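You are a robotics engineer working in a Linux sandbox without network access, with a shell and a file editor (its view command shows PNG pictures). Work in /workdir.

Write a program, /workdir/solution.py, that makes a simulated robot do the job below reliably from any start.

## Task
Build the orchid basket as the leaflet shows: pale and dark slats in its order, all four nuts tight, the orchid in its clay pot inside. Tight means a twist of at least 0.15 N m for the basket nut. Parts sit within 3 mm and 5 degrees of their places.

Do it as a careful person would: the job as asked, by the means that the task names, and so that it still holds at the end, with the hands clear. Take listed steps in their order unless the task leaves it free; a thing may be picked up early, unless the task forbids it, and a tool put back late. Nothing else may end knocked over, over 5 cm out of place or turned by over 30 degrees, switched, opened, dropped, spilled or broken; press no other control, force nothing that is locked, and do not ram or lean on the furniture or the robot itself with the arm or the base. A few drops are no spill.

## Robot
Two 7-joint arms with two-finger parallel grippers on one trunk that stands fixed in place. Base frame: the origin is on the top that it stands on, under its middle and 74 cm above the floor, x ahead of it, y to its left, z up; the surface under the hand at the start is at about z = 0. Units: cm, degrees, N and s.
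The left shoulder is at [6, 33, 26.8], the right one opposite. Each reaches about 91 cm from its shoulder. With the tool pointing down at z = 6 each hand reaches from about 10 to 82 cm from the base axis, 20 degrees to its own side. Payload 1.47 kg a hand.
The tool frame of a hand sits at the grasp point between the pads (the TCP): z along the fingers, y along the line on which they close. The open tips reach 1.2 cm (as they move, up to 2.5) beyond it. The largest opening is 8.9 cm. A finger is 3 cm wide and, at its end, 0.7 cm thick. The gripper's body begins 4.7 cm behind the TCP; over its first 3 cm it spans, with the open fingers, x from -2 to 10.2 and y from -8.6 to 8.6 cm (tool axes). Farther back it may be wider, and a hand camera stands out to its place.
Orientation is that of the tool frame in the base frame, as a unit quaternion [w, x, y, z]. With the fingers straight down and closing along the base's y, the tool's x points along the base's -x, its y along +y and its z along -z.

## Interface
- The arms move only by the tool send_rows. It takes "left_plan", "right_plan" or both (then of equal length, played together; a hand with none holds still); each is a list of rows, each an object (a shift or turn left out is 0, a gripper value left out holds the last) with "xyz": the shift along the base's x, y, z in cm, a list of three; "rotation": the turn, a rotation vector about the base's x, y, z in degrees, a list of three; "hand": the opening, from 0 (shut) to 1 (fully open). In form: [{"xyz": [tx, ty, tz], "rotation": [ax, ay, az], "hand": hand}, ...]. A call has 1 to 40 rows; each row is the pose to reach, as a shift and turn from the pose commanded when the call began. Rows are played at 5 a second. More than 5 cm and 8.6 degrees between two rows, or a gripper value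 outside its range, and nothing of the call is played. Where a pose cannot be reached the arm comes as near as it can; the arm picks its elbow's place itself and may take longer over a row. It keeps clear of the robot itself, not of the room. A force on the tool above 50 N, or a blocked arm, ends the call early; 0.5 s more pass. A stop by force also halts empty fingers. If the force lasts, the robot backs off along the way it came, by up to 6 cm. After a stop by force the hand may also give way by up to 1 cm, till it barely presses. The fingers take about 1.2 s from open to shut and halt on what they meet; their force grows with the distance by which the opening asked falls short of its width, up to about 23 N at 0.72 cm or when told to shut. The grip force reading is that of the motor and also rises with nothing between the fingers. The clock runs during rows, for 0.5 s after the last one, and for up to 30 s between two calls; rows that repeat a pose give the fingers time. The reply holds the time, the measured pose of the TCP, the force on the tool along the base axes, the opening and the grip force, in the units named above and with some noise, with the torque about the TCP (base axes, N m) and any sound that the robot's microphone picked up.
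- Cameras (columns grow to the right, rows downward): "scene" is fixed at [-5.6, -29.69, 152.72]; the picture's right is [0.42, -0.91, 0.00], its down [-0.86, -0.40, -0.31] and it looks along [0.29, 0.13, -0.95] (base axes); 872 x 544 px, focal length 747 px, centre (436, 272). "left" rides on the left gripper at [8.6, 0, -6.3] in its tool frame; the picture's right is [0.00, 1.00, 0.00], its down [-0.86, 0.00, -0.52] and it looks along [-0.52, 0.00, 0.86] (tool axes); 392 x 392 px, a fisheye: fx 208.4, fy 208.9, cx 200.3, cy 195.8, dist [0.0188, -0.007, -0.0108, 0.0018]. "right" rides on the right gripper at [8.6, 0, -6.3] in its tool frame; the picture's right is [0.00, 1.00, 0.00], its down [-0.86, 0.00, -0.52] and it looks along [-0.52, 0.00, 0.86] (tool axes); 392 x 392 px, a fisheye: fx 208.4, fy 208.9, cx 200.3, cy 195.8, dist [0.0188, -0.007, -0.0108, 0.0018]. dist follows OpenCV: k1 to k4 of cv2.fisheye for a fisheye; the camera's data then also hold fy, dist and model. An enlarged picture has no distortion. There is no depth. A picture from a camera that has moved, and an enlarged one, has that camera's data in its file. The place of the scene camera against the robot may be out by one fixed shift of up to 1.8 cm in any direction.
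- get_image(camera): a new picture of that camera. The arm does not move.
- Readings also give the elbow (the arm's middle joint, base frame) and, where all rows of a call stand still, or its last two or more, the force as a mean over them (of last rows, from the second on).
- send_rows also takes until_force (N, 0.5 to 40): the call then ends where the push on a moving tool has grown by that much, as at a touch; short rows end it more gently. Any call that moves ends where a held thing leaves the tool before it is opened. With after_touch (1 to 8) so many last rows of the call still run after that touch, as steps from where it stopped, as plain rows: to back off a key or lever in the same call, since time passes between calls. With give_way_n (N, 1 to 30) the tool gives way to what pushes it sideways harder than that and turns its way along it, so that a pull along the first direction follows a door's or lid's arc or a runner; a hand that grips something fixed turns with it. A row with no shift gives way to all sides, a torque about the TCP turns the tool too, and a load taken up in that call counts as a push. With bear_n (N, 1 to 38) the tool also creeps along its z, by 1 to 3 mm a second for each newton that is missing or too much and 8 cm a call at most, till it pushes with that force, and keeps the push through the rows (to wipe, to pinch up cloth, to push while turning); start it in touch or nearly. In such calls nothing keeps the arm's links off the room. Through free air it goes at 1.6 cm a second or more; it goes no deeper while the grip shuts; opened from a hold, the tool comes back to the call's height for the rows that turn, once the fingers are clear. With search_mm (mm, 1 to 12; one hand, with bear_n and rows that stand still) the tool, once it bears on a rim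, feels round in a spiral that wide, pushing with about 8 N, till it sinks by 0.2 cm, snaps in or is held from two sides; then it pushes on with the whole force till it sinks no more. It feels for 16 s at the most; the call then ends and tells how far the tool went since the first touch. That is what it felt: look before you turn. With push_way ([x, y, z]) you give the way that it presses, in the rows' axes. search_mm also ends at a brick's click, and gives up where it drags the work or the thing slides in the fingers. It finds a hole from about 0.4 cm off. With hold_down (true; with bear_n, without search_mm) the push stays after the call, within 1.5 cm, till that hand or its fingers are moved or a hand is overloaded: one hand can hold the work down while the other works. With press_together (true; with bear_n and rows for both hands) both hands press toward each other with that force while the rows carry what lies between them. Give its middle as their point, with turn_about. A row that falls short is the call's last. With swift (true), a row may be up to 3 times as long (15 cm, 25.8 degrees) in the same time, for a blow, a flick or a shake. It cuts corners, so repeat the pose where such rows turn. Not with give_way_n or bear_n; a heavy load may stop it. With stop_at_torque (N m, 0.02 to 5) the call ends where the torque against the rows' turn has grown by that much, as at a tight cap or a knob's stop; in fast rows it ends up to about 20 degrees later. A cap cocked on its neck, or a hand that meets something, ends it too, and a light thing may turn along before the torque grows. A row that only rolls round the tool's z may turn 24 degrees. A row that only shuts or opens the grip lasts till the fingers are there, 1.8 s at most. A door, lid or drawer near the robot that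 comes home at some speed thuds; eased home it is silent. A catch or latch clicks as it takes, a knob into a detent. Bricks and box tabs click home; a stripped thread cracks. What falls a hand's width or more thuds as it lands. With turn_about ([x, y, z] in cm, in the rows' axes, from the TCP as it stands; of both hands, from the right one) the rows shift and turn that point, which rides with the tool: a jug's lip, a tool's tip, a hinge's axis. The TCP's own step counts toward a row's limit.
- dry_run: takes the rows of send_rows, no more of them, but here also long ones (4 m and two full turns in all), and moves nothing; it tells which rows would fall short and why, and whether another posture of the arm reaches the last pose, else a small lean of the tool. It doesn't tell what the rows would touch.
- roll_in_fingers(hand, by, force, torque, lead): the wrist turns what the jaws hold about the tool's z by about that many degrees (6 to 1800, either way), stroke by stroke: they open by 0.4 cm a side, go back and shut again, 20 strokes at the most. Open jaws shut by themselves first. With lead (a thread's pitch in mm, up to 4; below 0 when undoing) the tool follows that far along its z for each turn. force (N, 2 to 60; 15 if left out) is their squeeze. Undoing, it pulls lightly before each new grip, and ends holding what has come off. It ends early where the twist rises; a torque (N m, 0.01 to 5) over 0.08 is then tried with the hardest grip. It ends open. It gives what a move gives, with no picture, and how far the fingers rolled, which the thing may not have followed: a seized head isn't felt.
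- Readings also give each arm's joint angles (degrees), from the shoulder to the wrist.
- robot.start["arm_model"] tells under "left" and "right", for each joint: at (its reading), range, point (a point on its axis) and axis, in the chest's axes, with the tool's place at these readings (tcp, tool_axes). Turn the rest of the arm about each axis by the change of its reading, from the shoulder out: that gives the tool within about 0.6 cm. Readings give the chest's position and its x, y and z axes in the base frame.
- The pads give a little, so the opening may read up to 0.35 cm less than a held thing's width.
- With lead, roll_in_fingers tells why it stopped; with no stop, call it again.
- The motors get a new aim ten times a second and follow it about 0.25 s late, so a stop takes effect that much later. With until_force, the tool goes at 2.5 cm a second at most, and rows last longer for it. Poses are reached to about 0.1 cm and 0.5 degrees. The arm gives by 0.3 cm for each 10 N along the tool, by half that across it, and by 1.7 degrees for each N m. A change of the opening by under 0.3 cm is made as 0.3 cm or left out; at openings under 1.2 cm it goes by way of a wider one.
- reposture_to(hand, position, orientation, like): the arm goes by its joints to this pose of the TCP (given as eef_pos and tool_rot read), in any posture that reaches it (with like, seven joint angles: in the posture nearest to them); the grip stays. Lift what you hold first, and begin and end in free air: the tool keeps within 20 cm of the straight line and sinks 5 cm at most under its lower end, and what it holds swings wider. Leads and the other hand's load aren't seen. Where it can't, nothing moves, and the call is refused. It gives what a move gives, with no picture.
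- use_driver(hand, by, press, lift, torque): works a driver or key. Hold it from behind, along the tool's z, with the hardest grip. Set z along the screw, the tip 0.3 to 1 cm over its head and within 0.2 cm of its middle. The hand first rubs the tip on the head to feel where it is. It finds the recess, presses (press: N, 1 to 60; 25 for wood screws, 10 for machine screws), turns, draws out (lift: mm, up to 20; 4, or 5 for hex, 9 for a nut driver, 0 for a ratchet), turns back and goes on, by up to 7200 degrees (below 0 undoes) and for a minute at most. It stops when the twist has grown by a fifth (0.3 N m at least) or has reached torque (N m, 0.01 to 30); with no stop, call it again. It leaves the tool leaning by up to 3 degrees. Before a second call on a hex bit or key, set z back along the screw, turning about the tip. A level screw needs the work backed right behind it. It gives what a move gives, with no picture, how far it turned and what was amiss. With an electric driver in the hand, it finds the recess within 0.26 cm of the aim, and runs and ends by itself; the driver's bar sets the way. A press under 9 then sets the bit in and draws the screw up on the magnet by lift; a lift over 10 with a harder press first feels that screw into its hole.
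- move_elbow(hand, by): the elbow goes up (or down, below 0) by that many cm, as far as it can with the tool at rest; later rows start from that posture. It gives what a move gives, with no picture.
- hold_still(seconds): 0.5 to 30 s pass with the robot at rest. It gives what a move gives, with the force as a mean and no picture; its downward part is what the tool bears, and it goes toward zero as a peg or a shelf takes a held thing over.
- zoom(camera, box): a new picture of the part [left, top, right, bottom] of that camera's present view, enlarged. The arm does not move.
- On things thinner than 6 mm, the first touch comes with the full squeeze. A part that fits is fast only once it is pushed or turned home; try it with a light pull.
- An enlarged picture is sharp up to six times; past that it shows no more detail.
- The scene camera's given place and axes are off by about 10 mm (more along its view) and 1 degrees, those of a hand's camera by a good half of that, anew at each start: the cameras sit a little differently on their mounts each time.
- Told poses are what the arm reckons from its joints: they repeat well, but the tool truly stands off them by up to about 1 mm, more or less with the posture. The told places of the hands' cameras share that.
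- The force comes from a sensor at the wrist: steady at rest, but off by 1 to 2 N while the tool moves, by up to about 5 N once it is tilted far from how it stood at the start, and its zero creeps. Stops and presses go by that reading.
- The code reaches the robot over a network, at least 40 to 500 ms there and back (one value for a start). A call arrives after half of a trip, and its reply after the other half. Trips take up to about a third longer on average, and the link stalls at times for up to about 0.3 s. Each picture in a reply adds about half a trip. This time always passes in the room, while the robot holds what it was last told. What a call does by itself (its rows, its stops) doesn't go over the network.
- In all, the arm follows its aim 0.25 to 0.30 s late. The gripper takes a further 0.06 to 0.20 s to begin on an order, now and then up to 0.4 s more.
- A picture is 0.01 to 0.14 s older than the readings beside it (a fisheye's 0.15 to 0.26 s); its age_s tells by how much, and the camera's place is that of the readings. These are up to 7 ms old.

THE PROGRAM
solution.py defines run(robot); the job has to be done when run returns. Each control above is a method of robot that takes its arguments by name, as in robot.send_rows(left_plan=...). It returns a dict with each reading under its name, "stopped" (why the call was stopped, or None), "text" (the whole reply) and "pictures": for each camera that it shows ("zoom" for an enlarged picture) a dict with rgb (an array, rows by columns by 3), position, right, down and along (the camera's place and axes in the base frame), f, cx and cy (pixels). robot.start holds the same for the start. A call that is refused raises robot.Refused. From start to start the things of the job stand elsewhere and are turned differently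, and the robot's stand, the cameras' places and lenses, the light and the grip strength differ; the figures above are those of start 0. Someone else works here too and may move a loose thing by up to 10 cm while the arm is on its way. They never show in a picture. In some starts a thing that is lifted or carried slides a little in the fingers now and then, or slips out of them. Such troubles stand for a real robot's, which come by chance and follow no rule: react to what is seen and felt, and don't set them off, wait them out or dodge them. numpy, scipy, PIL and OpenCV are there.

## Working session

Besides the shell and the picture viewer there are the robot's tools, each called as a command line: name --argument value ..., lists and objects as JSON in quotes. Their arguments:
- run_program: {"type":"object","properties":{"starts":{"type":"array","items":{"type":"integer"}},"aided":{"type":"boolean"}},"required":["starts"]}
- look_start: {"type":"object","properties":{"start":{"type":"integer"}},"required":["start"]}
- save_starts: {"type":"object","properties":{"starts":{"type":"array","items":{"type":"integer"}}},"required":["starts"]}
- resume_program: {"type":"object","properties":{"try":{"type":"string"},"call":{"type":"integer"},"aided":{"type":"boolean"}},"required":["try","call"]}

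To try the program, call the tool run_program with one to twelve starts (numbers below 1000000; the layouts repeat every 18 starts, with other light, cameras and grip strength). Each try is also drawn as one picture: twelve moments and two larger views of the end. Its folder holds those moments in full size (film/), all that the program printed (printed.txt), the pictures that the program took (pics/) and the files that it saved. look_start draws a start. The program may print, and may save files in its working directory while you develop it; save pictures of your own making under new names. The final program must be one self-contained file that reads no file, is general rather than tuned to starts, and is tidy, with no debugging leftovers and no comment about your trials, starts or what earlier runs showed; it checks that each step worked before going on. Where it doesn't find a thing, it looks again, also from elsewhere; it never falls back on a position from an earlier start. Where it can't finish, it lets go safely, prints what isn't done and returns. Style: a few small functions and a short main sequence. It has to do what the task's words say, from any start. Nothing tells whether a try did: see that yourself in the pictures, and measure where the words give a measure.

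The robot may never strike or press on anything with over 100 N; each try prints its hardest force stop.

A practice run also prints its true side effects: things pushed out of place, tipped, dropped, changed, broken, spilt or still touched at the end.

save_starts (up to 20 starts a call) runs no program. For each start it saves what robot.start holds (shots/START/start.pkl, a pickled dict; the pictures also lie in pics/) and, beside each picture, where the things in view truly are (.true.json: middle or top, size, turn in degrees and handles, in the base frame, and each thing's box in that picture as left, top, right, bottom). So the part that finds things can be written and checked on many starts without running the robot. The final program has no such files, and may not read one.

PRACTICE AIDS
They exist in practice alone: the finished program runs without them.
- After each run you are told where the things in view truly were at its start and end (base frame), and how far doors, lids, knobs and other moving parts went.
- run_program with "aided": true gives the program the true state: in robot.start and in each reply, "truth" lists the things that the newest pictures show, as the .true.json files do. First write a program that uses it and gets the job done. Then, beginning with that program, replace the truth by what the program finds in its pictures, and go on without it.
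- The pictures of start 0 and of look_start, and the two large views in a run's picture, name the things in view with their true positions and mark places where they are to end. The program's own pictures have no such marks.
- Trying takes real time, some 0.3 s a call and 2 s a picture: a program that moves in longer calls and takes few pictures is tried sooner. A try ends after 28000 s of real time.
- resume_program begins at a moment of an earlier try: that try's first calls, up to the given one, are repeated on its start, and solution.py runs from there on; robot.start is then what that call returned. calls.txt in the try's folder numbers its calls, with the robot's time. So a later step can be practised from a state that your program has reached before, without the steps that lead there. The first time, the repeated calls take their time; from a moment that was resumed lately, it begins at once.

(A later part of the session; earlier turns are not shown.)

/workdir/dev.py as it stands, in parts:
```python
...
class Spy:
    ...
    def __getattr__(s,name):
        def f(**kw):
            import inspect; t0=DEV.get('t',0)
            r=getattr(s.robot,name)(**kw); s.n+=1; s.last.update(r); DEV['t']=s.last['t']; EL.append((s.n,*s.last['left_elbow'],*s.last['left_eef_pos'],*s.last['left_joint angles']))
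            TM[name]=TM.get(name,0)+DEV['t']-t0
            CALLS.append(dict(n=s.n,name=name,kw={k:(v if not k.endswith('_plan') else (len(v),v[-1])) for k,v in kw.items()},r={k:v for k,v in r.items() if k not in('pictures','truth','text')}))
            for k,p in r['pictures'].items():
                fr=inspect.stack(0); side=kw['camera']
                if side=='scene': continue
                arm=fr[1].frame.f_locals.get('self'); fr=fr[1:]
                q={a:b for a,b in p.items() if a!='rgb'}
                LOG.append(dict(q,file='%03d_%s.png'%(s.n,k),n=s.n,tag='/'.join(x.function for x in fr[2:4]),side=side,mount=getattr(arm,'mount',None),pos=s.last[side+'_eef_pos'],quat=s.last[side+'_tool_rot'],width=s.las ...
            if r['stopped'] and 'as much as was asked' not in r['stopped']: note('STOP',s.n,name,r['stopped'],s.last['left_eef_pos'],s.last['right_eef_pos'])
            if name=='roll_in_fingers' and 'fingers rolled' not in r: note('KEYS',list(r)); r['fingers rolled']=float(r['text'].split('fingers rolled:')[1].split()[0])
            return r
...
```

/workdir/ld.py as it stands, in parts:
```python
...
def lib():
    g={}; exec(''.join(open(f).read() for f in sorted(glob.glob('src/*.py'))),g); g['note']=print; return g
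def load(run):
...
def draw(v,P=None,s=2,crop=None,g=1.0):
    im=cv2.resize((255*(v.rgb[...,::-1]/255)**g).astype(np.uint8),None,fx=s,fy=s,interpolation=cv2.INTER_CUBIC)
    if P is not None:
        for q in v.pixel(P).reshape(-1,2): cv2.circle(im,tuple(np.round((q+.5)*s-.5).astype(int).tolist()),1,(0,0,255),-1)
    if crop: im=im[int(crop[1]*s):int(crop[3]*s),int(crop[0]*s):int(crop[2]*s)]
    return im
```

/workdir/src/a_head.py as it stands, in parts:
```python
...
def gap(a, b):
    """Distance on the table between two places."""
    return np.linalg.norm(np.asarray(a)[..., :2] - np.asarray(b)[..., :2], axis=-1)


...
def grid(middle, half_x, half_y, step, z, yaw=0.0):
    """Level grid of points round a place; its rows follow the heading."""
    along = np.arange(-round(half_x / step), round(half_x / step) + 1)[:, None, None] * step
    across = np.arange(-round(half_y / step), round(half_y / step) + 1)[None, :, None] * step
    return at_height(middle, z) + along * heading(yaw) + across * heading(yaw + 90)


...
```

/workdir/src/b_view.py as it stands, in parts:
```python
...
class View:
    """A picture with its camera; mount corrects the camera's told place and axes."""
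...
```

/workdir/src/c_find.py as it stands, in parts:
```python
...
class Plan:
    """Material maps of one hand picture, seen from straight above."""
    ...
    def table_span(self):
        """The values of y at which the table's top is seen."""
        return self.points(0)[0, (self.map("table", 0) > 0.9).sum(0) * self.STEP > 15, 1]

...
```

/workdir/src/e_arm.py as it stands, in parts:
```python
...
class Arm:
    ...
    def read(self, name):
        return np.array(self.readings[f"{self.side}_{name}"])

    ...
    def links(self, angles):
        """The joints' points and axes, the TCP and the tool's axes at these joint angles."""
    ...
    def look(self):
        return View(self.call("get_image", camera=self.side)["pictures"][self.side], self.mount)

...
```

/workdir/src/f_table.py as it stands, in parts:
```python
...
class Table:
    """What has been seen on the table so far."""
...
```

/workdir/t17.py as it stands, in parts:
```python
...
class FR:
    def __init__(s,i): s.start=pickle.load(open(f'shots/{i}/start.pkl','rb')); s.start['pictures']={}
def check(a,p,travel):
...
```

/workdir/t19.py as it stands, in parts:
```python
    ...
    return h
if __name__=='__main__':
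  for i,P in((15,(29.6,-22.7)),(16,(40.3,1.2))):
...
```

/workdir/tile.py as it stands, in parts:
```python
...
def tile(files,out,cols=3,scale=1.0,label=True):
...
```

```bash
cd /workdir && cat > t33.py <<'E'
from ld import *; from tile import tile
g=lib(); globals().update(g)
import sys
for s in (54,55,56,57,58,60,61,62,66,67,69,71):
    L=load('024_start%d'%s); S=eval(open('runs/024_start%d/state.txt'%s).read()); out=[]
    for l in L[:14]:
        if l['side']=='left':
            for m in(np.zeros(6),np.array(S['mounts'][0])):
                sp=Plan(View(l,m)).table_span(); out.append('%.1f'%sp.max())
            out.append('(y%.0f)'%l['pos'][1])
    print(s,np.round(S['sides'],1),' '.join(out),flush=True)
E
python3 t33.py; python3 - <<'E'
import pickle,numpy as np
np.set_printoptions(precision=1,suppress=True,linewidth=200)
for run,ns in(('55',(427,428,439,440,441,442,443)),('57',(49,50,163,164,175,176,397,398)),('54',(492,493,494,495))):
  C=pickle.load(open(f'/workdir/runs/024_start{run}/calls.pkl','rb'))
  for c in C:
    if c['n'] in ns and 'left_joint angles' in c['r']:
        r=c['r']; s='left'
        print(run,c['n'],c['name'][:9],r.get(s+'_eef_pos'),np.array(r[s+'_joint angles']),r[s+'_elbow'],'->',np.array(c['kw'].get('position',[])),np.array(c['kw'].get('like',[])),(r.get('stopped') or '')[20:60])
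E
```

```text
54 [-75.3  49. ] 41.0 41.6 (y9) 41.0 41.6 (y9) 48.0 48.8 (y30) 48.0 48.8 (y30) 30.3 29.6 (y12) 43.5 44.1 (y12) 33.3 34.2 (y12) 22.4 23.2 (y12)
55 [-80.  47.] 41.0 40.6 (y9) 41.0 40.6 (y9) 44.4 44.0 (y30) 44.2 44.1 (y30) 31.1 31.6 (y15) 44.1 43.8 (y15)
56 [-74.9  49.4] 41.0 40.9 (y9) 41.0 40.9 (y9) 49.4 48.8 (y30) 49.3 48.9 (y30) 27.1 26.9 (y12) 43.5 43.7 (y12) 34.5 33.9 (y12) 21.8 21.0 (y12)
57 [-80.9  47. ] 41.1 41.0 (y9) 41.0 41.0 (y9) 43.9 43.8 (y30) 43.9 43.8 (y30) 29.3 29.9 (y9) 40.6 40.5 (y9)
58 [-75.4  49.2] 41.0 41.3 (y9) 41.0 41.3 (y9) 49.2 49.0 (y30) 49.0 48.9 (y30) 28.4 28.0 (y9) 40.5 40.6 (y9)
60 [-75.  49.] 41.0 41.2 (y9) 41.1 41.2 (y9) 48.7 48.9 (y30) 48.4 48.9 (y30) 30.0 30.5 (y15) 46.6 46.8 (y15) 39.9 40.8 (y15) 24.1 24.5 (y15)
61 [-42.  85.] 41.0 40.3 (y9) 41.0 40.3 (y9) 61.9 61.2 (y30) 61.9 61.3 (y30) 83.0 82.4 (y51) 83.0 82.3 (y51) 84.9 83.7 (y67) 85.0 83.9 (y67) 25.3 26.1 (y0) 19.0 18.6 (y-0)
62 [-74.9  49. ] 41.0 41.1 (y9) 41.0 41.1 (y9) 49.0 48.7 (y30) 48.9 48.8 (y30) 29.1 29.0 (y15) 46.6 46.6 (y15) 40.4 40.1 (y15) 16.7 16.7 (y15)
66 [-65.   59.1] 41.0 40.6 (y9) 41.0 40.5 (y9) 59.1 58.7 (y30) 59.0 58.5 (y30) 59.1 58.9 (y43) 59.1 58.9 (y43) 54.2 53.9 (y39) 58.9 58.7 (y39)
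67 [-70.1  54.3] 41.0 40.7 (y9) 41.1 40.8 (y9) 53.9 53.9 (y30) 54.0 53.7 (y30) 54.3 54.0 (y38) 54.1 53.8 (y38) 27.2 28.0 (y18) 49.7 49.3 (y18)
69 [-69.9  53.8] 41.0 41.2 (y9) 40.9 41.1 (y9) 53.3 54.0 (y30) 53.3 53.7 (y30) 32.7 32.6 (y21) 52.7 52.7 (y21) 43.6 44.4 (y21) 32.2 32.7 (y21)
71 [-42.   84.5] 40.9 40.1 (y9) 40.9 40.1 (y9) 61.8 61.1 (y30) 61.8 61.0 (y30) 83.0 82.2 (y51) 82.8 82.0 (y51) 84.4 83.6 (y67) 84.5 83.7 (y67) 24.8 27.5 (y-0) 17.4 18.4 (y-0)
55 427 reposture [32.75, 3.45, 24.97] [ 46.3 -14.1   1.3 128.1   0.7  66.3   9.3] [4.5, 34.42, 56.5] -> [32.7  3.4 25. ] [ 47.8 -14.    0.  127.9   0.1  66.5   9.8] 
55 428 reposture [30.91, 8.86, 26.39] [ 27.7 -26.2  13.  135.4   8.   70.3   9.4] [-1.89, 35.81, 55.4] -> [26.2 19.1 25. ] [  7.5 -51.4  20.2 151.1  16.   78.9  17.3]  the arm was blocked; the commanded pose
55 439 send_rows [26.46, 19.08, 24.98] [  7.8 -50.7  20.  150.9  15.5  78.5  19.7] [-13.6, 33.91, 49.2] -> [] [] 
55 440 reposture [28.83, 16.24, 26.55] [ 15.9 -41.4  15.  144.8  11.6  75.2  13.6] [-9.4, 36.01, 52.11] -> [35.8  6.5 25. ] [ 41.6 -14.4   0.  128.4  -0.   66.   -2.4]  the arm was blocked; the commanded pose
55 441 reposture [29.01, 15.97, 26.62] [ 16.2 -40.8  15.  144.4  11.5  75.   13.7] [-9.1, 36.0, 52.29] -> [35.3  6.6 25.8] [ 42.  -15.5   0.  128.1  -0.   67.3  14.1]  the arm was blocked (forearm on somethi
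55 442 reposture [29.31, 15.61, 26.71] [ 16.8 -39.4  14.7 143.5  11.3  74.7  16.3] [-8.53, 36.02, 52.69] -> [37.8  3.7 25.8] [ 42.7  -8.2   0.  120.9  -0.1  67.3  82.2]  the arm was blocked; the commanded pose
55 443 reposture [30.44, 14.37, 27.27] [ 15.4 -36.6  16.3 140.8  12.   74.   14.3] [-7.29, 35.19, 53.3] -> [37.7  4.4 25.9] [ 42.1  -9.3   0.  121.9  -0.   67.3  15.1]  the arm was blocked (forearm on somethi
57 49 send_rows [32.91, 9.0, 24.99] [ 26.1 -22.6  13.9 134.9   5.6  67.3  85.1] [-0.5, 34.8, 55.78] -> [] [] 
57 50 reposture [33.81, 21.16, 29.83] [ 10.6 -35.6  10.  136.6   4.9  78.6  47.7] [-6.81, 34.5, 53.59] -> [27.  34.2 34. ] [ -3.2 -52.9   0.  139.1  -0.   93.8   0. ]  the arm was blocked (forearm on somethi
57 163 reposture [37.53, 5.31, 25.02] [ 40.5 -10.3   0.7 124.3   0.3  66.   -0.5] [5.9, 33.0, 56.6] -> [37.5  5.2 25. ] [ 41.4 -10.1   0.  124.2  -0.   66.   -0.3] 
57 164 reposture [34.27, 15.2, 26.26] [ 17.9 -28.2  11.3 137.2   7.   71.1   8. ] [-3.18, 34.9, 55.1] -> [29.2 24.4 25. ] [  4.3 -48.4  12.2 151.2   9.3  76.7  22.3]  the arm was blocked (forearm on somethi
57 175 send_rows [29.18, 24.7, 24.99] [  5.1 -48.7  11.1 151.5   8.6  76.7  21. ] [-12.61, 33.59, 49.99] -> [] [] 
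57 176 reposture [34.07, 17.91, 27.02] [ 14.1 -32.1  11.3 138.7   6.8  72.9  28.7] [-5.12, 34.72, 54.42] -> [38.2  5.5 25. ] [ 40.5  -9.7   0.  123.8  -0.   65.9  43.1]  the arm was blocked (forearm on somethi
57 397 reposture [40.87, 13.2, 29.52] [ 27.1 -15.2   2.2 121.7   0.7  73.2 -16.7] [3.61, 34.0, 56.52] -> [40.9 13.1 29.5] [ 27.5 -15.1   1.9 121.6   0.5  73.4 -16.7] 
57 398 reposture [36.72, 24.14, 32.56] [  9.5 -31.    5.1 129.3   2.4  81.9 -11.6] [-4.51, 34.31, 54.61] -> [27.  34.2 34. ] [ -3.2 -52.9   0.  139.1  -0.   93.8   0. ]  the arm was blocked (forearm on somethi
54 492 send_rows [22.84, 33.95, 3.43] [ 37.3 -17.9  -9.8 175.1 -42.3  52.1 -22.3] [3.3, 36.19, 56.29] -> [] [] 
54 493 send_rows [22.83, 33.95, 3.43] [ 37.3 -18.   -9.8 175.2 -42.4  52.1 -22.2] [3.3, 36.19, 56.29] -> [] [] 
54 494 send_rows [22.73, 34.0, 8.3] [ 34.1 -34.   -1.6 175.3 -32.1  65.  -33. ] [-3.91, 39.91, 54.0] -> [] [] ft hand): the arm was blocked (forearm o
54 495 send_rows [23.4, 22.19, 24.97] [ 43.5 -31.    9.5 143.  -15.4  96.6 -34.1] [-2.31, 39.7, 54.6] -> [] [] 
```

```bash
cd /workdir && cat > t34.py <<'E'
from ld import *
g=lib(); globals().update(g)
import pickle,glob
class FR:
    def __init__(s,i): s.start=pickle.load(open(f'shots/{i}/start.pkl','rb')); s.start['pictures']={}
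def jac(a,q):
    P,A,tcp,tool=a.links(q); P=np.array(P);A=np.array(A)
    return np.r_[np.cross(A,tcp-P).T,A.T]*np.pi/180,tcp,tool
def track(a,q,q1,W=np.ones(7),n=12):
    _,p0,R0=jac(a,q); _,p1,R1=jac(a,q1); rv=Rotation.from_matrix(R1@R0.T).as_rotvec(); q=q.copy()
    for s in list(np.linspace(0,1,n+1)[1:])+[1]:
        J,p,R=jac(a,q); e=np.r_[p0+(p1-p0)*s-p,(Rotation.from_rotvec(rv*s)*Rotation.from_matrix(R0@R.T)).as_rotvec()]
        q+=W*(np.linalg.pinv(J*W)@e)
    return q
if __name__=='__main__':
  D=[]
  for s in (54,55,56,57,58,60,62,66,67,69):
    a=Arm(FR(s%18),'left',{}); C=pickle.load(open(f'runs/024_start{s}/calls.pkl','rb')); last=None
    for c in C:
        r=c['r']
        if 'left_joint angles' not in r: continue
        if last and c['name']=='send_rows' and np.linalg.norm(np.subtract(r['left_eef_pos'],last['left_eef_pos']))>4:
            q0,q1=np.array(last['left_joint angles']),np.array(r['left_joint angles']); q=track(a,q0,q1)
            e=lambda q:a.links(q)[0][3][1]+max(8*a.links(q)[1][3][1],0)+5
            D.append((s,c['n'],e(q0),e(q1),e(q),q0[2],q1[2],q[2],q0[3],q1[3],last['left_eef_pos'][2],r['left_eef_pos'][2]))
        last=r
  D=np.array(D); print(len(D),np.percentile(D[:,3]-D[:,4],[0,1,10,50,90,99,100]),np.percentile(D[:,3]-D[:,2],[0,1,10,50,90,99,100]))
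  print(D[np.argsort(-abs(D[:,3]-D[:,4]))[:15]]); print(D[np.argsort(-(D[:,3]-D[:,2]))[:15]]);print(D[np.argsort(-(D[:,3]))[:25]])
E
python3 t34.py
```

```text
531 [-1.48 -0.25 -0.07  0.01  0.07  0.2   0.29] [-7.75 -5.25 -2.92 -0.46  4.26  6.88 15.02]
[[ 54.   494.    48.26  51.58  53.07  -9.8   -1.6   -8.46 175.2  175.3    3.43   8.3 ]
 [ 60.    78.    37.79  35.85  36.33   4.4   -1.5    2.99 121.6  123.6   13.96   8.32]
 [ 54.   132.    38.35  36.48  36.86   5.6    1.6    5.36 120.9  124.1   13.72   8.05]
 [ 67.   668.    43.92  43.31  43.69   5.8    0.9    5.73 104.8  110.3   24.52  18.82]
 [ 55.   448.    41.8   46.64  46.35  33.2   18.7   19.25 172.9  150.8    2.69  25.05]
 [ 69.   372.    45.08  50.13  50.39  10.4    9.9    8.78 175.1  171.8    2.69   9.74]
 [ 55.   438.    41.67  44.16  44.41  34.2   29.7   28.81 173.1  169.8    2.71   9.74]
 [ 56.   146.    34.73  31.75  31.99   8.7    2.4    8.41 125.9  129.4   14.76   8.6 ]
 [ 60.   580.    34.49  32.73  32.97   3.2   -0.2    3.11 117.5  120.2   14.99  10.4 ]
 [ 56.    29.    48.15  47.26  47.02  22.9   26.    26.83 147.2  158.1   24.95  17.02]
 [ 67.   496.    42.86  39.44  39.2    2.3    1.3    2.03 159.6  143.4    9.7   25.05]
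 [ 67.   363.    45.23  49.03  48.79   1.6    0.2    1.33 153.6  138.5    9.8   24.97]
 [ 69.   387.    35.77  33.15  33.38   8.7    2.9    8.47 126.6  129.9   14.85   9.19]
 [ 69.   174.    36.84  34.24  34.46   4.2    0.2    4.06 125.   128.7   14.91   8.73]
 [ 58.   387.    41.11  45.59  45.81  38.8   32.5   31.7  173.7  171.1    2.71   9.69]]
[[ 54.   501.    35.03  50.04  50.05   3.    14.4   13.85 144.7  149.5    3.38  24.99]
 [ 54.   679.    28.26  37.08  37.09   2.7    5.4    3.12 131.   116.5    4.01  24.99]
 [ 56.   419.    30.88  38.31  38.32   3.4    0.7    0.83 108.7  103.9    3.05  24.97]
 [ 62.   197.    34.45  41.59  41.53   4.6    1.7    4.29 140.5  126.5    8.72  25.02]
 [ 62.   307.    34.42  41.55  41.59   0.6    2.4    0.64 140.3  126.6    8.71  24.97]
 [ 58.   394.    29.07  36.13  36.1    2.4    4.5    2.94 121.   106.7    2.67  25.06]
 [ 62.   126.    40.96  47.42  47.3    5.4    3.     4.49 150.8  135.9    9.7   25.  ]
 [ 54.   192.    39.43  45.75  45.62   5.     2.3    4.15 146.8  132.5    9.7   25.01]
 [ 67.   128.    34.75  40.87  40.91   3.8    5.     3.68 136.1  122.4    8.66  25.  ]
 [ 66.   586.    43.1   49.18  49.04   5.     3.     4.11 154.1  138.8    9.76  25.03]
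 [ 66.   391.    33.29  39.34  39.36   9.6   10.6    9.45 134.2  121.2    9.18  25.06]
 [ 67.   351.    35.11  41.14  41.18   2.2    3.5    2.17 136.4  123.1    9.22  25.04]
 [ 62.   426.    35.56  41.49  41.53   3.2    4.5    2.99 139.7  126.4   10.43  25.1 ]
 [ 56.   148.    31.8   37.69  37.7    2.4    4.     2.47 129.4  116.     8.62  25.07]
 [ 58.   453.    33.87  39.74  39.76   5.8    6.1    4.85 134.7  123.    10.68  25.01]]
[[ 69.   373.    50.13  53.3   53.2    9.9    6.6    6.85 171.8  152.1    9.74  25.02]
 [ 69.    31.    52.27  53.01  52.88   3.4    2.5    2.81 163.6  152.1   17.09  24.99]
 [ 67.    35.    51.44  52.69  52.66  -0.8   -0.8   -0.72 157.6  147.2   16.99  24.99]
 [ 69.   345.    47.58  52.44  52.33  15.2   10.8   11.19 166.4  148.4    9.72  24.93]
 [ 69.    29.    52.66  52.27  52.14   3.6    3.4    3.79 152.   163.6   24.95  17.09]
 [ 69.    39.    49.22  52.04  52.07   7.3    4.6    4.51 172.   151.9    8.99  24.99]
 [ 67.    47.    50.53  51.86  51.69   2.6    1.7    2.25 157.5  146.8   16.93  25.1 ]
 [ 69.    43.    51.08  51.75  51.6    7.2    5.6    5.96 163.7  152.    17.05  25.02]
 [ 67.    43.    47.91  51.7   51.83   1.3    1.5    1.07 164.2  146.2    9.    25.05]
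 [ 54.   494.    48.26  51.58  53.07  -9.8   -1.6   -8.46 175.2  175.3    3.43   8.3 ]
 [ 67.    33.    52.45  51.44  51.39  -0.4   -0.8   -0.6  146.8  157.6   25.    16.99]
 [ 69.    35.    52.22  51.34  51.37   4.6    6.2    6.1  150.5  164.8   26.01  16.05]
 [ 69.    41.    51.76  51.08  51.26   5.6    7.2    6.69 152.   163.7   24.97  17.05]
 [ 54.   488.    48.03  50.91  51.09   1.3   -5.3   -6.36 137.2  165.6   24.97  10.94]
 [ 66.   379.    48.86  50.85  50.91   1.6    1.3    1.17 169.2  150.5    9.77  24.95]
 [ 67.    39.    52.19  50.78  50.86   0.8    1.     0.65 145.4  158.8   26.01  15.99]
 [ 69.   365.    53.34  50.65  50.58   6.9    9.4    9.68 152.5  171.8   24.94  10.25]
 [ 67.    45.    51.81  50.53  50.7    1.6    2.6    1.9  146.7  157.5   25.02  16.93]
 [ 69.   372.    45.08  50.13  50.39  10.4    9.9    8.78 175.1  171.8    2.69   9.74]
 [ 54.   501.    35.03  50.04  50.05   3.    14.4   13.85 144.7  149.5    3.38  24.99]
 [ 69.   189.    48.59  49.96  50.08   1.1    1.1    0.84 170.6  151.4    9.71  25.  ]
 [ 67.   391.    48.48  49.85  49.92   0.7    0.6    0.45 170.4  151.1    9.67  25.03]
 [ 54.   495.    51.58  49.64  49.72  -1.6    9.5    8.96 175.3  143.     8.3   24.97]
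 [ 69.    37.    51.34  49.22  49.23   6.2    7.3    7.26 164.8  172.    16.05   8.99]
 [ 66.   586.    43.1   49.18  49.04   5.     3.     4.11 154.1  138.8    9.76  25.03]]
```

```bash
cd /workdir && python3 - <<'E'
import pickle,numpy as np,glob
np.set_printoptions(precision=1,suppress=True,linewidth=200)
for run in sorted(glob.glob('runs/024_*')):
  C=pickle.load(open(f'{run}/calls.pkl','rb')); G=[]; prev=-9
  for c in C:
    if c['name']=='roll_in_fingers':
        s=c['kw']['hand']; r=c['r']
        if c['n']>prev+1: G.append([s,[]])
        prev=c['n']; G[-1][1].append((r['fingers rolled'],r.get('strokes'),r[s+'_eef_pos'],r[s+'_joint angles']))
  for s,g in G:
    sh=np.array([6,33 if s=='left' else -33]); P=np.array([x[2] for x in g]); J=np.array([x[3] for x in g])
    print(run[-2:],s[0],'r %.1f'%np.linalg.norm(P[0,:2]-sh),'tot',sum(x[0] for x in g),[x[1] for x in g],'last',g[-1][0],'drift',P[-1]-P[0],'J4',J[:,3].max(),'J3',abs(J[:,2]).max())
E
python3 - <<'E'
import sys; sys.path.insert(0,'/workdir')
import os; os.chdir('/workdir')
from ld import *; from tile import tile
g=lib(); globals().update(g); L=load('024_start57'); S=eval(open('runs/024_start57/state.txt').read()); print(np.array(S['leaflet'])[:,:2].T, S['things'])
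ls=[l for l in L if l['n']>426 and l['side']=='right']; ls=sorted(ls,key=lambda l:gap(l['pos'],(58,-40)))[:2]
T=Table.__new__(Table)
ims=[draw(View(l,l['mount']),np.concatenate([grid(np.array(e)+[b,0,0],0,4.5,1.5,1.25*b+1)[0] for e in S['leaflet'] for b in np.arange(0,18,1.5)]),s=2) for l in ls]
tile(ims,'v.png',2)
E
```

```text
54 r r 38.5 tot 2188.0 [4, 4, 4, 4, 4, 4, 2, 2] last 1.0 drift [ 0.1  0.  -0.7] J4 143.5 J3 6.7
54 l r 57.2 tot 2233.0 [3, 3, 3, 3, 3, 3, 2, 2] last 36.0 drift [-0.1  0.  -0.5] J4 100.4 J3 53.9
54 r r 44.9 tot 2182.0 [4, 4, 4, 4, 4, 4, 2, 2] last 1.0 drift [ 0.1  0.  -0.5] J4 132.1 J3 17.0
54 r r 36.4 tot 2195.0 [4, 3, 3, 3, 3, 3, 3, 2] last 1.0 drift [-0.2 -0.1 -0.5] J4 147.5 J3 55.4
56 r r 34.8 tot 2188.0 [4, 4, 4, 4, 4, 3, 2, 2] last 1.0 drift [-0.   0.1 -0.9] J4 149.1 J3 47.8
56 r r 25.6 tot 2172.0 [3, 3, 3, 3, 3, 3, 2, 2] last 1.0 drift [-0.3  0.  -0.7] J4 167.9 J3 46.1
56 r r 42.4 tot 2198.0 [4, 4, 4, 4, 4, 4, 2, 2] last 1.0 drift [ 0.   0.1 -0.9] J4 136.6 J3 21.2
56 r r 35.7 tot 2182.0 [4, 3, 3, 3, 3, 3, 2, 2] last 1.0 drift [-0.1 -0.  -0.7] J4 149.1 J3 59.5
58 r r 25.8 tot 2208.0 [3, 3, 3, 3, 3, 3, 2, 2] last 1.0 drift [ 0.1  0.  -0.3] J4 166.2 J3 45.9
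58 r r 14.0 tot 1795.0 [5, 5, 7, 6, 7, 7, 7, 5, 0, 0, 0, 0] last 0.0 drift [-0.4 -0.1 -0.7] J4 182.2 J3 25.4
60 r r 38.6 tot 2187.0 [4, 4, 4, 4, 4, 4, 2, 2] last 1.0 drift [-0.  -0.1 -0.8] J4 145.2 J3 7.4
60 r r 27.6 tot 2187.0 [3, 3, 3, 3, 3, 3, 2, 2] last 1.0 drift [-0.   0.1 -0.3] J4 163.9 J3 46.0
60 r r 44.1 tot 2187.0 [4, 4, 4, 4, 4, 4, 2, 2] last 1.0 drift [-0.  -0.  -0.6] J4 134.5 J3 18.5
60 r r 34.9 tot 2192.0 [3, 3, 3, 3, 3, 3, 3, 2] last 0.0 drift [-0.   0.  -0.5] J4 150.6 J3 48.6
61 l r 35.7 tot 2230.0 [4, 4, 4, 4, 4, 4, 4, 2] last 1.0 drift [ 0.  -0.  -0.9] J4 148.4 J3 10.5
61 r r 53.4 tot 2188.0 [4, 4, 4, 4, 4, 4, 2, 2] last 1.0 drift [-0.1 -0.1 -0.7] J4 111.0 J3 34.3
61 l r 29.1 tot 2172.0 [3, 3, 3, 3, 3, 3, 2, 2] last 1.0 drift [-0.1  0.4 -0.5] J4 161.7 J3 44.1
61 l r 18.6 tot 2172.0 [3, 3, 3, 3, 3, 3, 2, 2] last 1.0 drift [-0.2  0.4 -0.6] J4 176.6 J3 40.3
62 r r 23.5 tot 2173.0 [3, 3, 3, 3, 3, 3, 2, 2] last 2.0 drift [-0.1 -0.  -0.5] J4 170.6 J3 47.2
62 r r 16.3 tot 720.0 [3, 6, 0, 0, 0, 0, 0, 0, 0, 0, 0, 0] last 0.0 drift [-0.   0.  -0.1] J4 180.8 J3 26.2
66 r r 32.4 tot 2187.0 [3, 3, 3, 3, 3, 3, 2, 2] last 1.0 drift [ 0.   0.  -0.7] J4 154.9 J3 48.2
66 r r 22.9 tot 2203.0 [3, 3, 3, 3, 3, 3, 3, 2] last 1.0 drift [-0.3  0.  -0.5] J4 169.2 J3 44.3
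66 r r 39.5 tot 2205.0 [4, 4, 4, 4, 4, 4, 2, 2] last 9.0 drift [ 0.2  0.1 -0.8] J4 141.7 J3 18.7
66 r r 32.5 tot 2791.0 [3, 3, 3, 3, 3, 3, 2, 5, 3, 2, 4] last 69.0 drift [ 0.4  0.3 -0.9] J4 155.6 J3 59.4
67 r r 38.4 tot 2178.0 [4, 4, 4, 4, 3, 3, 2, 2] last 1.0 drift [ 0.1  0.  -0.8] J4 144.5 J3 57.2
67 r r 30.0 tot 2171.0 [3, 3, 3, 3, 3, 3, 2, 2] last 1.0 drift [ 0.1 -0.1 -0.7] J4 158.9 J3 49.8
67 l r 39.9 tot 2172.0 [4, 4, 4, 4, 4, 4, 2, 2] last 1.0 drift [-0.1 -0.1 -0.6] J4 141.5 J3 33.1
67 r r 21.6 tot 2172.0 [3, 3, 3, 3, 3, 3, 2, 2] last 1.0 drift [-0.1 -0.  -0.6] J4 172.6 J3 47.7
69 r r 38.3 tot 2194.0 [4, 4, 4, 4, 4, 4, 2, 2] last 0.0 drift [ 0.   0.  -0.6] J4 144.3 J3 10.5
69 r r 27.9 tot 2209.0 [3, 3, 3, 3, 3, 3, 2, 2] last 1.0 drift [-0.  -0.1 -0.5] J4 162.2 J3 46.7
69 r r 45.5 tot 2182.0 [4, 4, 4, 4, 4, 4, 2, 2] last 1.0 drift [ 0.1 -0.  -0.3] J4 129.1 J3 18.0
69 r r 37.7 tot 2181.0 [4, 4, 3, 3, 3, 3, 2, 2] last 1.0 drift [-0.3 -0.1 -0.6] J4 143.3 J3 57.5
71 l r 33.7 tot 2198.0 [4, 4, 3, 3, 3, 3, 2, 2] last 1.0 drift [ 0.1  0.3 -0.6] J4 151.0 J3 47.0
71 r r 57.4 tot 2192.0 [4, 4, 4, 4, 4, 4, 2, 2] last 1.0 drift [-0.  -0.  -0.6] J4 100.9 J3 22.7
71 l r 21.5 tot 2195.0 [3, 3, 3, 3, 3, 3, 3, 2] last 1.0 drift [-0.1  0.5 -0.5] J4 172.2 J3 43.4
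71 l r 22.5 tot 2178.0 [3, 3, 3, 3, 3, 3, 2, 2] last 1.0 drift [-0.3  0.6 -0.6] J4 171.5 J3 42.9
[[ 57.61  57.61  57.36  57.61  57.61  57.36  57.86  57.45  57.7   57.53  57.53  57.28  57.03  57.48  57.  ]
 [ -8.82  -5.82 -19.32  -2.82 -16.32 -13.32   0.18 -10.95   4.05 -21.63 -35.38 -24.63 -32.38 -29.3  -26.68]] [('orchid', [49.80392105849204, 11.165887353733531, 0.5], 108.0, 0.31160643696784973), ('nut', [53.9455598527738, -15.592932427984955, 0.0], 0.0, 0.998003363609314), ('dark', [23.42618204074309, -38.63639059039789, 0.0], 4.0, 0.9783602356910706), ('dark', [43.28548046626554, -39.08118457472557, 0.0], 64.0, 0.9762812256813049), ('nut', [47.53548046626554, -69.58118457472557, 0.0], 0.0, 0.9999098181724548), ('nut', [27.785480466265543, -70.58118457472557, 0.0], 0.0, 0.9968714118003845), ('pale', [64.17014827408168, -43.09762607096484, 0.0], 172.0, 0.9365732073783875), ('nut', [52.92014827408168, -22.847626070964843, 0.0], 0.0, 0.9995109438896179)]
```

View /workdir/v.png

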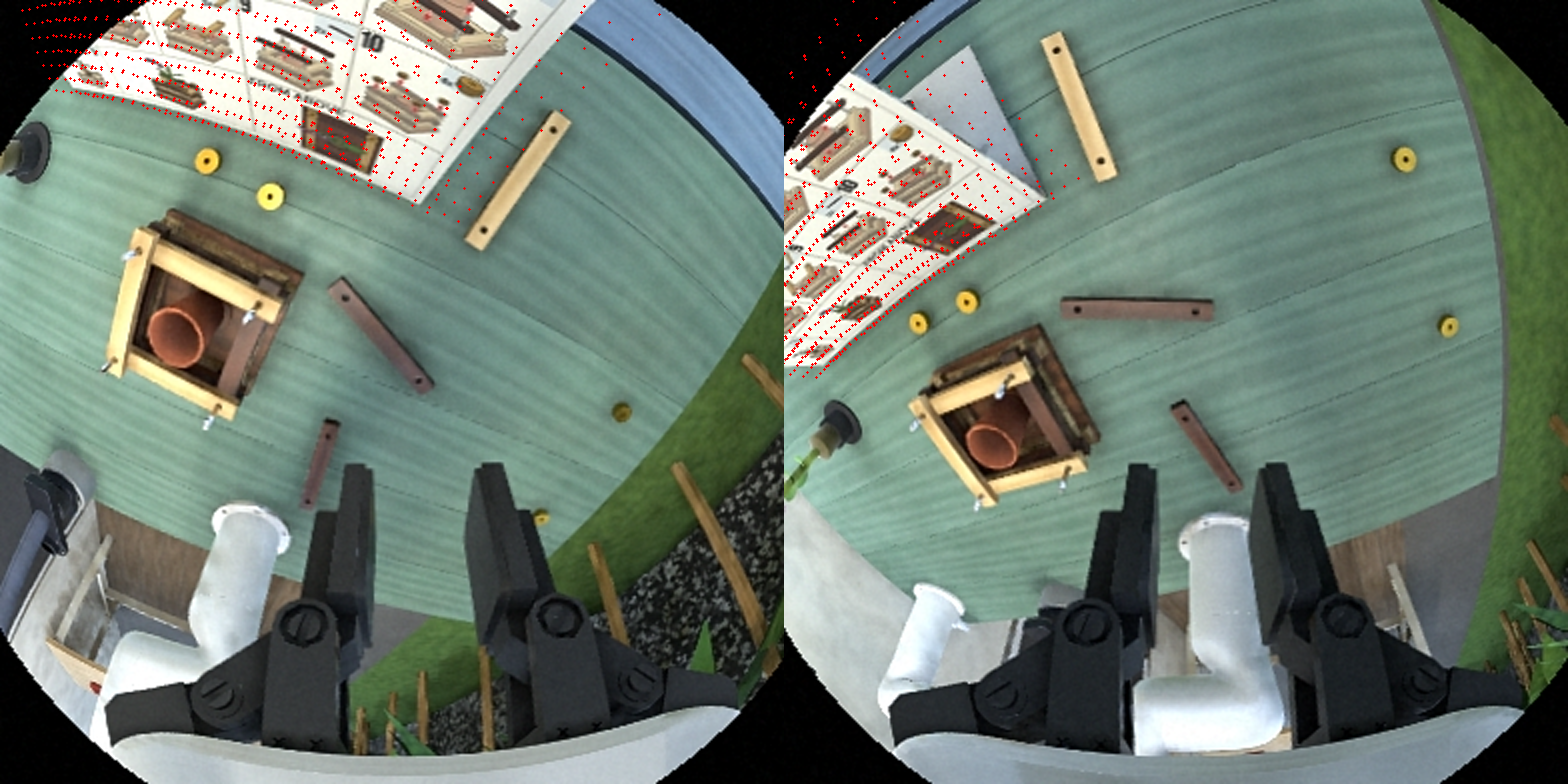

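```bash
cd /workdir && grep -A14 "nut foot" runs/024_start66/notes.txt | tail -22 | cut -c1-200 | sed 's/the twist at the wrist rose to the torque asked for/TQ/'; python3 - <<'E'
import pickle,numpy as np,glob
np.set_printoptions(precision=2,suppress=True,linewidth=200)
from scipy.spatial.transform import Rotation
for s,lo,hi in((66,765,790),(54,640,670)):
  C=pickle.load(open(f'runs/024_start{s}/calls.pkl','rb'))
  for c in C:
    if c['name']=='roll_in_fingers' and lo<=c['n']<=hi:
        a=c['kw']['hand']; r=c['r']
        print(c['n'],r['t'],r['fingers rolled'],r.get('strokes'),r[a+'_eef_pos'],r[a+'_joint angles'],r[a+'_grip_width'],r[a+'_force'],r[a+'_wrist_torque'],(r['stopped'] or '')[:70])
E
grep -h "nut seen" runs/024_*/notes.txt | awk '{printf "%s ",$NF}'; echo; grep -h "nut foot\|searched" runs/024_*/notes.txt | awk '{printf "%s ",($3=="nut")?$5:"("$4")"}'
```

```text
2012 #743 layer nut (6.0, 6.0)
2015 #746    nut nut 0.00 1.00
2027 #748    nut nut 0.01 0.97
2038 #754    pick nut right [ 41.89 -36.79   3.  ] yaw 30.00 tw 36.04 hold 0.00 0.00 cost 22.67 w 2.47 True 
2040 #756    basket [ 27.87 -10.86] 87.26 0.59
2040 #757    basket [ 27.76 -10.89] 87.23 0.88
2046 #761    aim [-0.   -0.1   3.05] 0.83 [-0.   -0.07  3.02] 0.00 1.67 0.92 rod [-0.06  0.05] 0.85
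2050 #763    nut foot 11.31 [ 0.8  0.1 -1.3]
2053 #764 STOP 764 send_rows stopped in row 9 (right hand): it sank and bears again, or is held from two sides; the commanded pose is now the measured one [31.28, 43.75, 33.98] [22.08, -4.54, 13.61]
2053 #764    searched 10.59 [ 1.2 -0.2 -0.2]
2238 #771 STOP 771 roll_in_fingers TQ [31.28, 43.76, 33.98] [21.81, -4.53, 12.95]
2238 #771    rolled 10.00 2170.00 TQ [21.81 -4.53 12.95] 3.76
2271 #772 STOP 772 roll_in_fingers TQ [31.28, 43.76, 33.98] [21.89, -4.5, 12.7]
2271 #772    rolled 172.00 2342.00 TQ [21.89 -4.5  12.7 ] 3.69
2315 #774 STOP 774 roll_in_fingers TQ [31.28, 43.76, 33.98] [22.1, -4.3, 12.66]
2315 #774    rolled 20.00 2722.00 TQ [22.1  -4.3  12.66] 3.72
2340 #775 STOP 775 roll_in_fingers TQ [31.28, 43.76, 33.98] [22.22, -4.34, 12.66]
2340 #775    rolled 69.00 2791.00 TQ [22.22 -4.34 12.66] 3.72
2347 #779    basket [ 27.8  -10.74] 85.23 0.58
2347 #780    basket [ 27.73 -10.75] 85.37 0.90
2347 #780    nut seen 0.95
2364 #788    cane 0.25 Thing(kind='orchid', place=array([49.25, 26.46,  0.5 ]), yaw=np.float64(105.0), score=np.float32(0.29818606))
765 2073.2 360.0 3 [21.86, -4.6, 13.52] [9.3, -33.8, 52.1, 153.4, 33.5, 52.3, 157.9] 3.76 [1.1, 0.1, -0.7] [0.0, 0.15, 0.02] 
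766 2101.9 360.0 3 [21.9, -4.52, 13.39] [8.3, -34.5, 53.5, 153.5, 34.5, 52.0, 157.7] 3.76 [1.4, 0.1, -0.5] [-0.01, 0.2, 0.0] 
767 2130.6 360.0 3 [21.84, -4.58, 13.28] [7.7, -35.0, 54.3, 153.6, 35.0, 52.2, 157.7] 3.76 [1.3, 0.3, -0.7] [-0.03, 0.2, 0.01] 
768 2159.0 360.0 3 [21.83, -4.59, 13.17] [7.4, -35.1, 54.9, 153.7, 35.3, 52.0, 157.8] 3.76 [1.6, 0.3, -0.1] [-0.05, 0.23, 0.01] 
769 2187.5 360.0 3 [21.86, -4.58, 13.05] [7.1, -35.1, 55.2, 153.7, 35.5, 51.8, 157.7] 3.76 [1.7, 0.9, -0.9] [-0.13, 0.25, 0.01] 
770 2216.6 360.0 3 [21.85, -4.51, 12.94] [6.9, -35.0, 55.8, 153.6, 35.2, 51.5, 157.9] 3.76 [1.4, 0.3, -0.5] [-0.04, 0.21, 0.01] 
771 2238.1 10.0 2 [21.81, -4.53, 12.95] [35.2, -23.2, 27.3, 155.4, 13.1, 44.4, 22.3] 3.76 [1.2, 0.7, -0.5] [-0.09, 0.17, 0.01] the twist at the wrist rose to the torque asked for
772 2271.2 172.0 5 [21.89, -4.5, 12.7] [36.6, -22.4, 25.6, 155.6, 12.5, 43.6, 13.1] 3.69 [1.4, 0.4, -0.6] [-0.04, 0.2, 0.02] the twist at the wrist rose to the torque asked for
773 2294.0 360.0 3 [22.12, -4.29, 12.68] [2.6, -36.7, 59.4, 153.0, 39.1, 52.6, 172.9] 3.76 [0.9, 0.2, -0.7] [-0.01, 0.12, 0.01] 
774 2315.2 20.0 2 [22.1, -4.3, 12.66] [30.8, -22.8, 31.5, 154.9, 15.2, 44.0, 36.7] 3.72 [1.2, 0.6, -0.6] [-0.07, 0.18, 0.01] the twist at the wrist rose to the torque asked for
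775 2340.4 69.0 4 [22.22, -4.34, 12.66] [16.7, -26.3, 45.1, 153.7, 24.8, 47.1, 104.2] 3.72 [1.2, 0.5, -1.0] [-0.06, 0.18, 0.02] the twist at the wrist rose to the torque asked for
653 1352.0 360.0 4 [41.94, -19.17, 13.64] [17.6, -8.9, 3.3, 143.2, 1.0, 45.0, -9.7] 3.76 [-0.5, -0.2, 0.3] [0.04, -0.08, 0.0] 
654 1380.6 360.0 4 [41.96, -19.21, 13.48] [15.5, -8.7, 5.1, 143.3, 2.0, 44.7, -10.8] 3.76 [-0.3, -0.3, 0.6] [0.04, -0.06, 0.0] 
655 1409.5 360.0 4 [42.06, -19.18, 13.39] [14.4, -8.4, 6.0, 143.1, 3.2, 44.6, -12.2] 3.76 [-0.6, -0.2, 0.6] [0.03, -0.1, -0.01] 
656 1438.7 360.0 4 [41.96, -19.18, 13.27] [13.6, -8.4, 6.6, 143.1, 4.0, 44.8, -12.7] 3.76 [-0.5, 0.1, 0.4] [-0.02, -0.08, 0.01] 
657 1468.0 360.0 4 [42.0, -19.24, 13.12] [13.3, -8.0, 6.6, 143.0, 4.6, 44.7, -13.5] 3.76 [-0.7, -0.4, 0.3] [0.06, -0.11, 0.0] 
658 1496.7 360.0 4 [42.0, -19.23, 13.01] [12.8, -7.6, 6.7, 142.7, 5.8, 45.0, -14.6] 3.76 [-0.8, -0.3, 0.7] [0.04, -0.12, 0.0] 
659 1510.7 27.0 2 [41.99, -19.19, 12.99] [14.7, -8.0, 5.3, 143.4, 4.6, 44.0, -40.8] 3.76 [-0.5, -0.2, 0.3] [0.03, -0.06, 0.0] the twist at the wrist rose to the torque asked for
660 1522.7 1.0 2 [42.02, -19.13, 12.96] [14.4, -8.0, 5.7, 143.5, 4.3, 43.7, -36.5] 3.76 [-0.3, -0.1, 0.2] [0.02, -0.03, 0.0] the twist at the wrist rose to the torque asked for
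0.90 0.95 1.00 0.90 0.95 0.55 1.00 0.90 0.85 0.85 0.60 0.95 1.00 1.00 0.55 0.85 0.75 0.75 0.95 0.70 1.00 0.95 1.00 0.75 0.45 0.60 0.90 0.60 1.00 0.95 0.95 0.85 0.70 0.95 
10.84 10.70 11.34 (10.37) 10.78 10.75 11.27 (10.56) 10.68 11.29 (10.56) 10.76 10.75 11.22 (10.47) 11.16 (10.43) 11.14 (10.40) 10.50 10.78 11.23 (10.54) 11.29 (10.41) 10.72 11.27 (10.54) 11.19 (10.50) 10.78 10.74 10.74 11.31 (10.59) 10.72 10.81 10.73 10.79 10.73 10.75 11.24 (10.57) 10.78 10.79 10.71 10.74 10.68 
```

```bash
cd /workdir && f(){ awk -v a=$2 -v b=$3 '{n=substr($2,2)+0; if(n>=a&&n<=b)print}' runs/024_start$1/notes.txt | sed 's/np.float..//g' | cut -c1-190; echo; }; f 54 70 116; f 54 535 602; f 60 100 145
```

```text
 195 #73    measure [44.6   3.25  7.5 ] 0.83
 207 #79    pick pot right [44.6   3.25  7.2 ] yaw 30.00 tw -13.21 hold 0.00 0.00 cost 20.87 w 5.60 True 
 211 #82    basket [ 36.05 -13.12] 89.57 0.44
 211 #83    basket [ 36.05 -13.12] 89.57 0.80
 225 #87    pot seated [-0.    0.01  0.49]
 228 #90    basket [ 36.05 -13.02] 89.57 0.38
 228 #91    basket [ 36.04 -13.13] 89.49 0.75
 244 #97    pot seated [-0.   -0.    0.49]
 249 #100    basket [ 36.04 -13.03] 89.49 0.32
 249 #101    basket [ 36.06 -13.1 ] 89.57 0.68
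 262 #105    pot seated [ 0.   -0.    0.95]
 266 #108    basket [ 36.26 -13.  ] 89.57 0.31
 266 #109    basket [ 36.07 -13.11] 89.50 0.65
 279 #113    pot seated [0.04 0.05 1.34]
 281 #114    put down pot [44.6   3.25  0.  ] 30.00 0.00

1101 #542    pick dark right [ 26.5  -26.71   2.7 ] yaw 1.34 tw -15.72 hold 0.00 0.00 cost 21.04 w 1.99 True 
1104 #544    basket [ 36.05 -13.2 ] 89.74 0.42
1104 #545    basket [ 36.15 -13.1 ] 89.74 0.94
1111 #549    aim [0.18 0.03 2.79] 0.83 [0.2  0.06 2.72] 0.44 0.56 1.00 rod [-0.03  0.08] 0.65
1119 #553    low 11.56 foot 8.84 seat 11.62 [-0.5 -0.9  1.4] [ 0.09 -0.04  0.  ]
1122 #556    laid 1.00
1122 #556 layer 6 [0.  6.  8.9]
1147 #567    pick dark right [ 23.54 -36.89   2.95] yaw 29.70 tw 42.21 hold 1.92 -12.00 cost 29.81 w 1.99 True 
1149 #569    basket [ 36.13 -13.23] 89.78 0.48
1149 #570    basket [ 36.17 -13.11] 89.71 0.91
1156 #574    aim [2.27 0.03 3.26] 0.87 [2.32 0.05 3.26] 0.55 -15.48 0.97 rod [-0.06  0.03] 0.95
1159 #575    put down dark [ 21.88 -37.84   0.  ] 29.70 -15.48
1173 #579    at [ 0.    0.   -0.12] True
1201 #592    pick dark right [ 23.72 -36.71   2.95] yaw 29.96 tw 41.78 hold 1.92 -12.00 cost 31.76 w 1.99 True 
1204 #594    basket [ 36.11 -13.07] 89.72 0.46
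1204 #595    basket [ 36.03 -13.05] 89.74 0.91
1211 #599    aim [ 2.09 -0.05  2.98] 0.76 [ 2.12 -0.04  2.99] 0.47 -11.51 1.00 rod [ 0.02 -0.08] 1.00
1213 #600    put down dark [ 22.06 -37.66   0.  ] 29.96 -11.51

 263 #111    pick pale right [25.24  0.23  2.7 ] yaw -5.94 tw -65.88 hold -2.80 0.00 cost 9.69 w 1.99 True 
 266 #113    basket [ 35.92 -13.05] 91.15 0.54
 266 #114    basket [ 35.91 -13.02] 90.80 0.65
 272 #118    aim [-2.3  -0.08  2.4 ] 0.60 [-2.29 -0.05  2.34] 0.35 -9.78 0.50 rod [-0.02 -0.09] 0.80
 276 #121    basket [ 35.78 -13.01] 90.78 0.46
 276 #122    basket [ 35.9  -13.04] 90.84 0.78
 282 #126    aim [-2.28 -0.06  2.42] 0.54 [-2.27 -0.03  2.31] 0.43 -9.97 0.43 rod [-0.02 -0.09] 0.80
 285 #129    basket [ 35.88 -13.02] 90.82 0.48
 285 #130    basket [ 35.92 -13.04] 90.81 0.71
 292 #134    aim [-2.26 -0.06  2.44] 0.51 [-2.24 -0.04  2.31] 0.38 -9.92 0.47 rod [-0.05 -0.07] 0.80
 295 #137    basket [ 35.87 -13.01] 90.81 0.49
 295 #138    basket [ 35.89 -13.06] 90.74 0.64
 301 #142    aim [-2.25 -0.05  2.41] 0.52 [-2.25 -0.03  2.36] 0.47 -10.59 0.47 rod [-0.03 -0.03] 0.80
 303 #143    put down pale [28.02 -0.06  0.  ] -5.94 0.00
```

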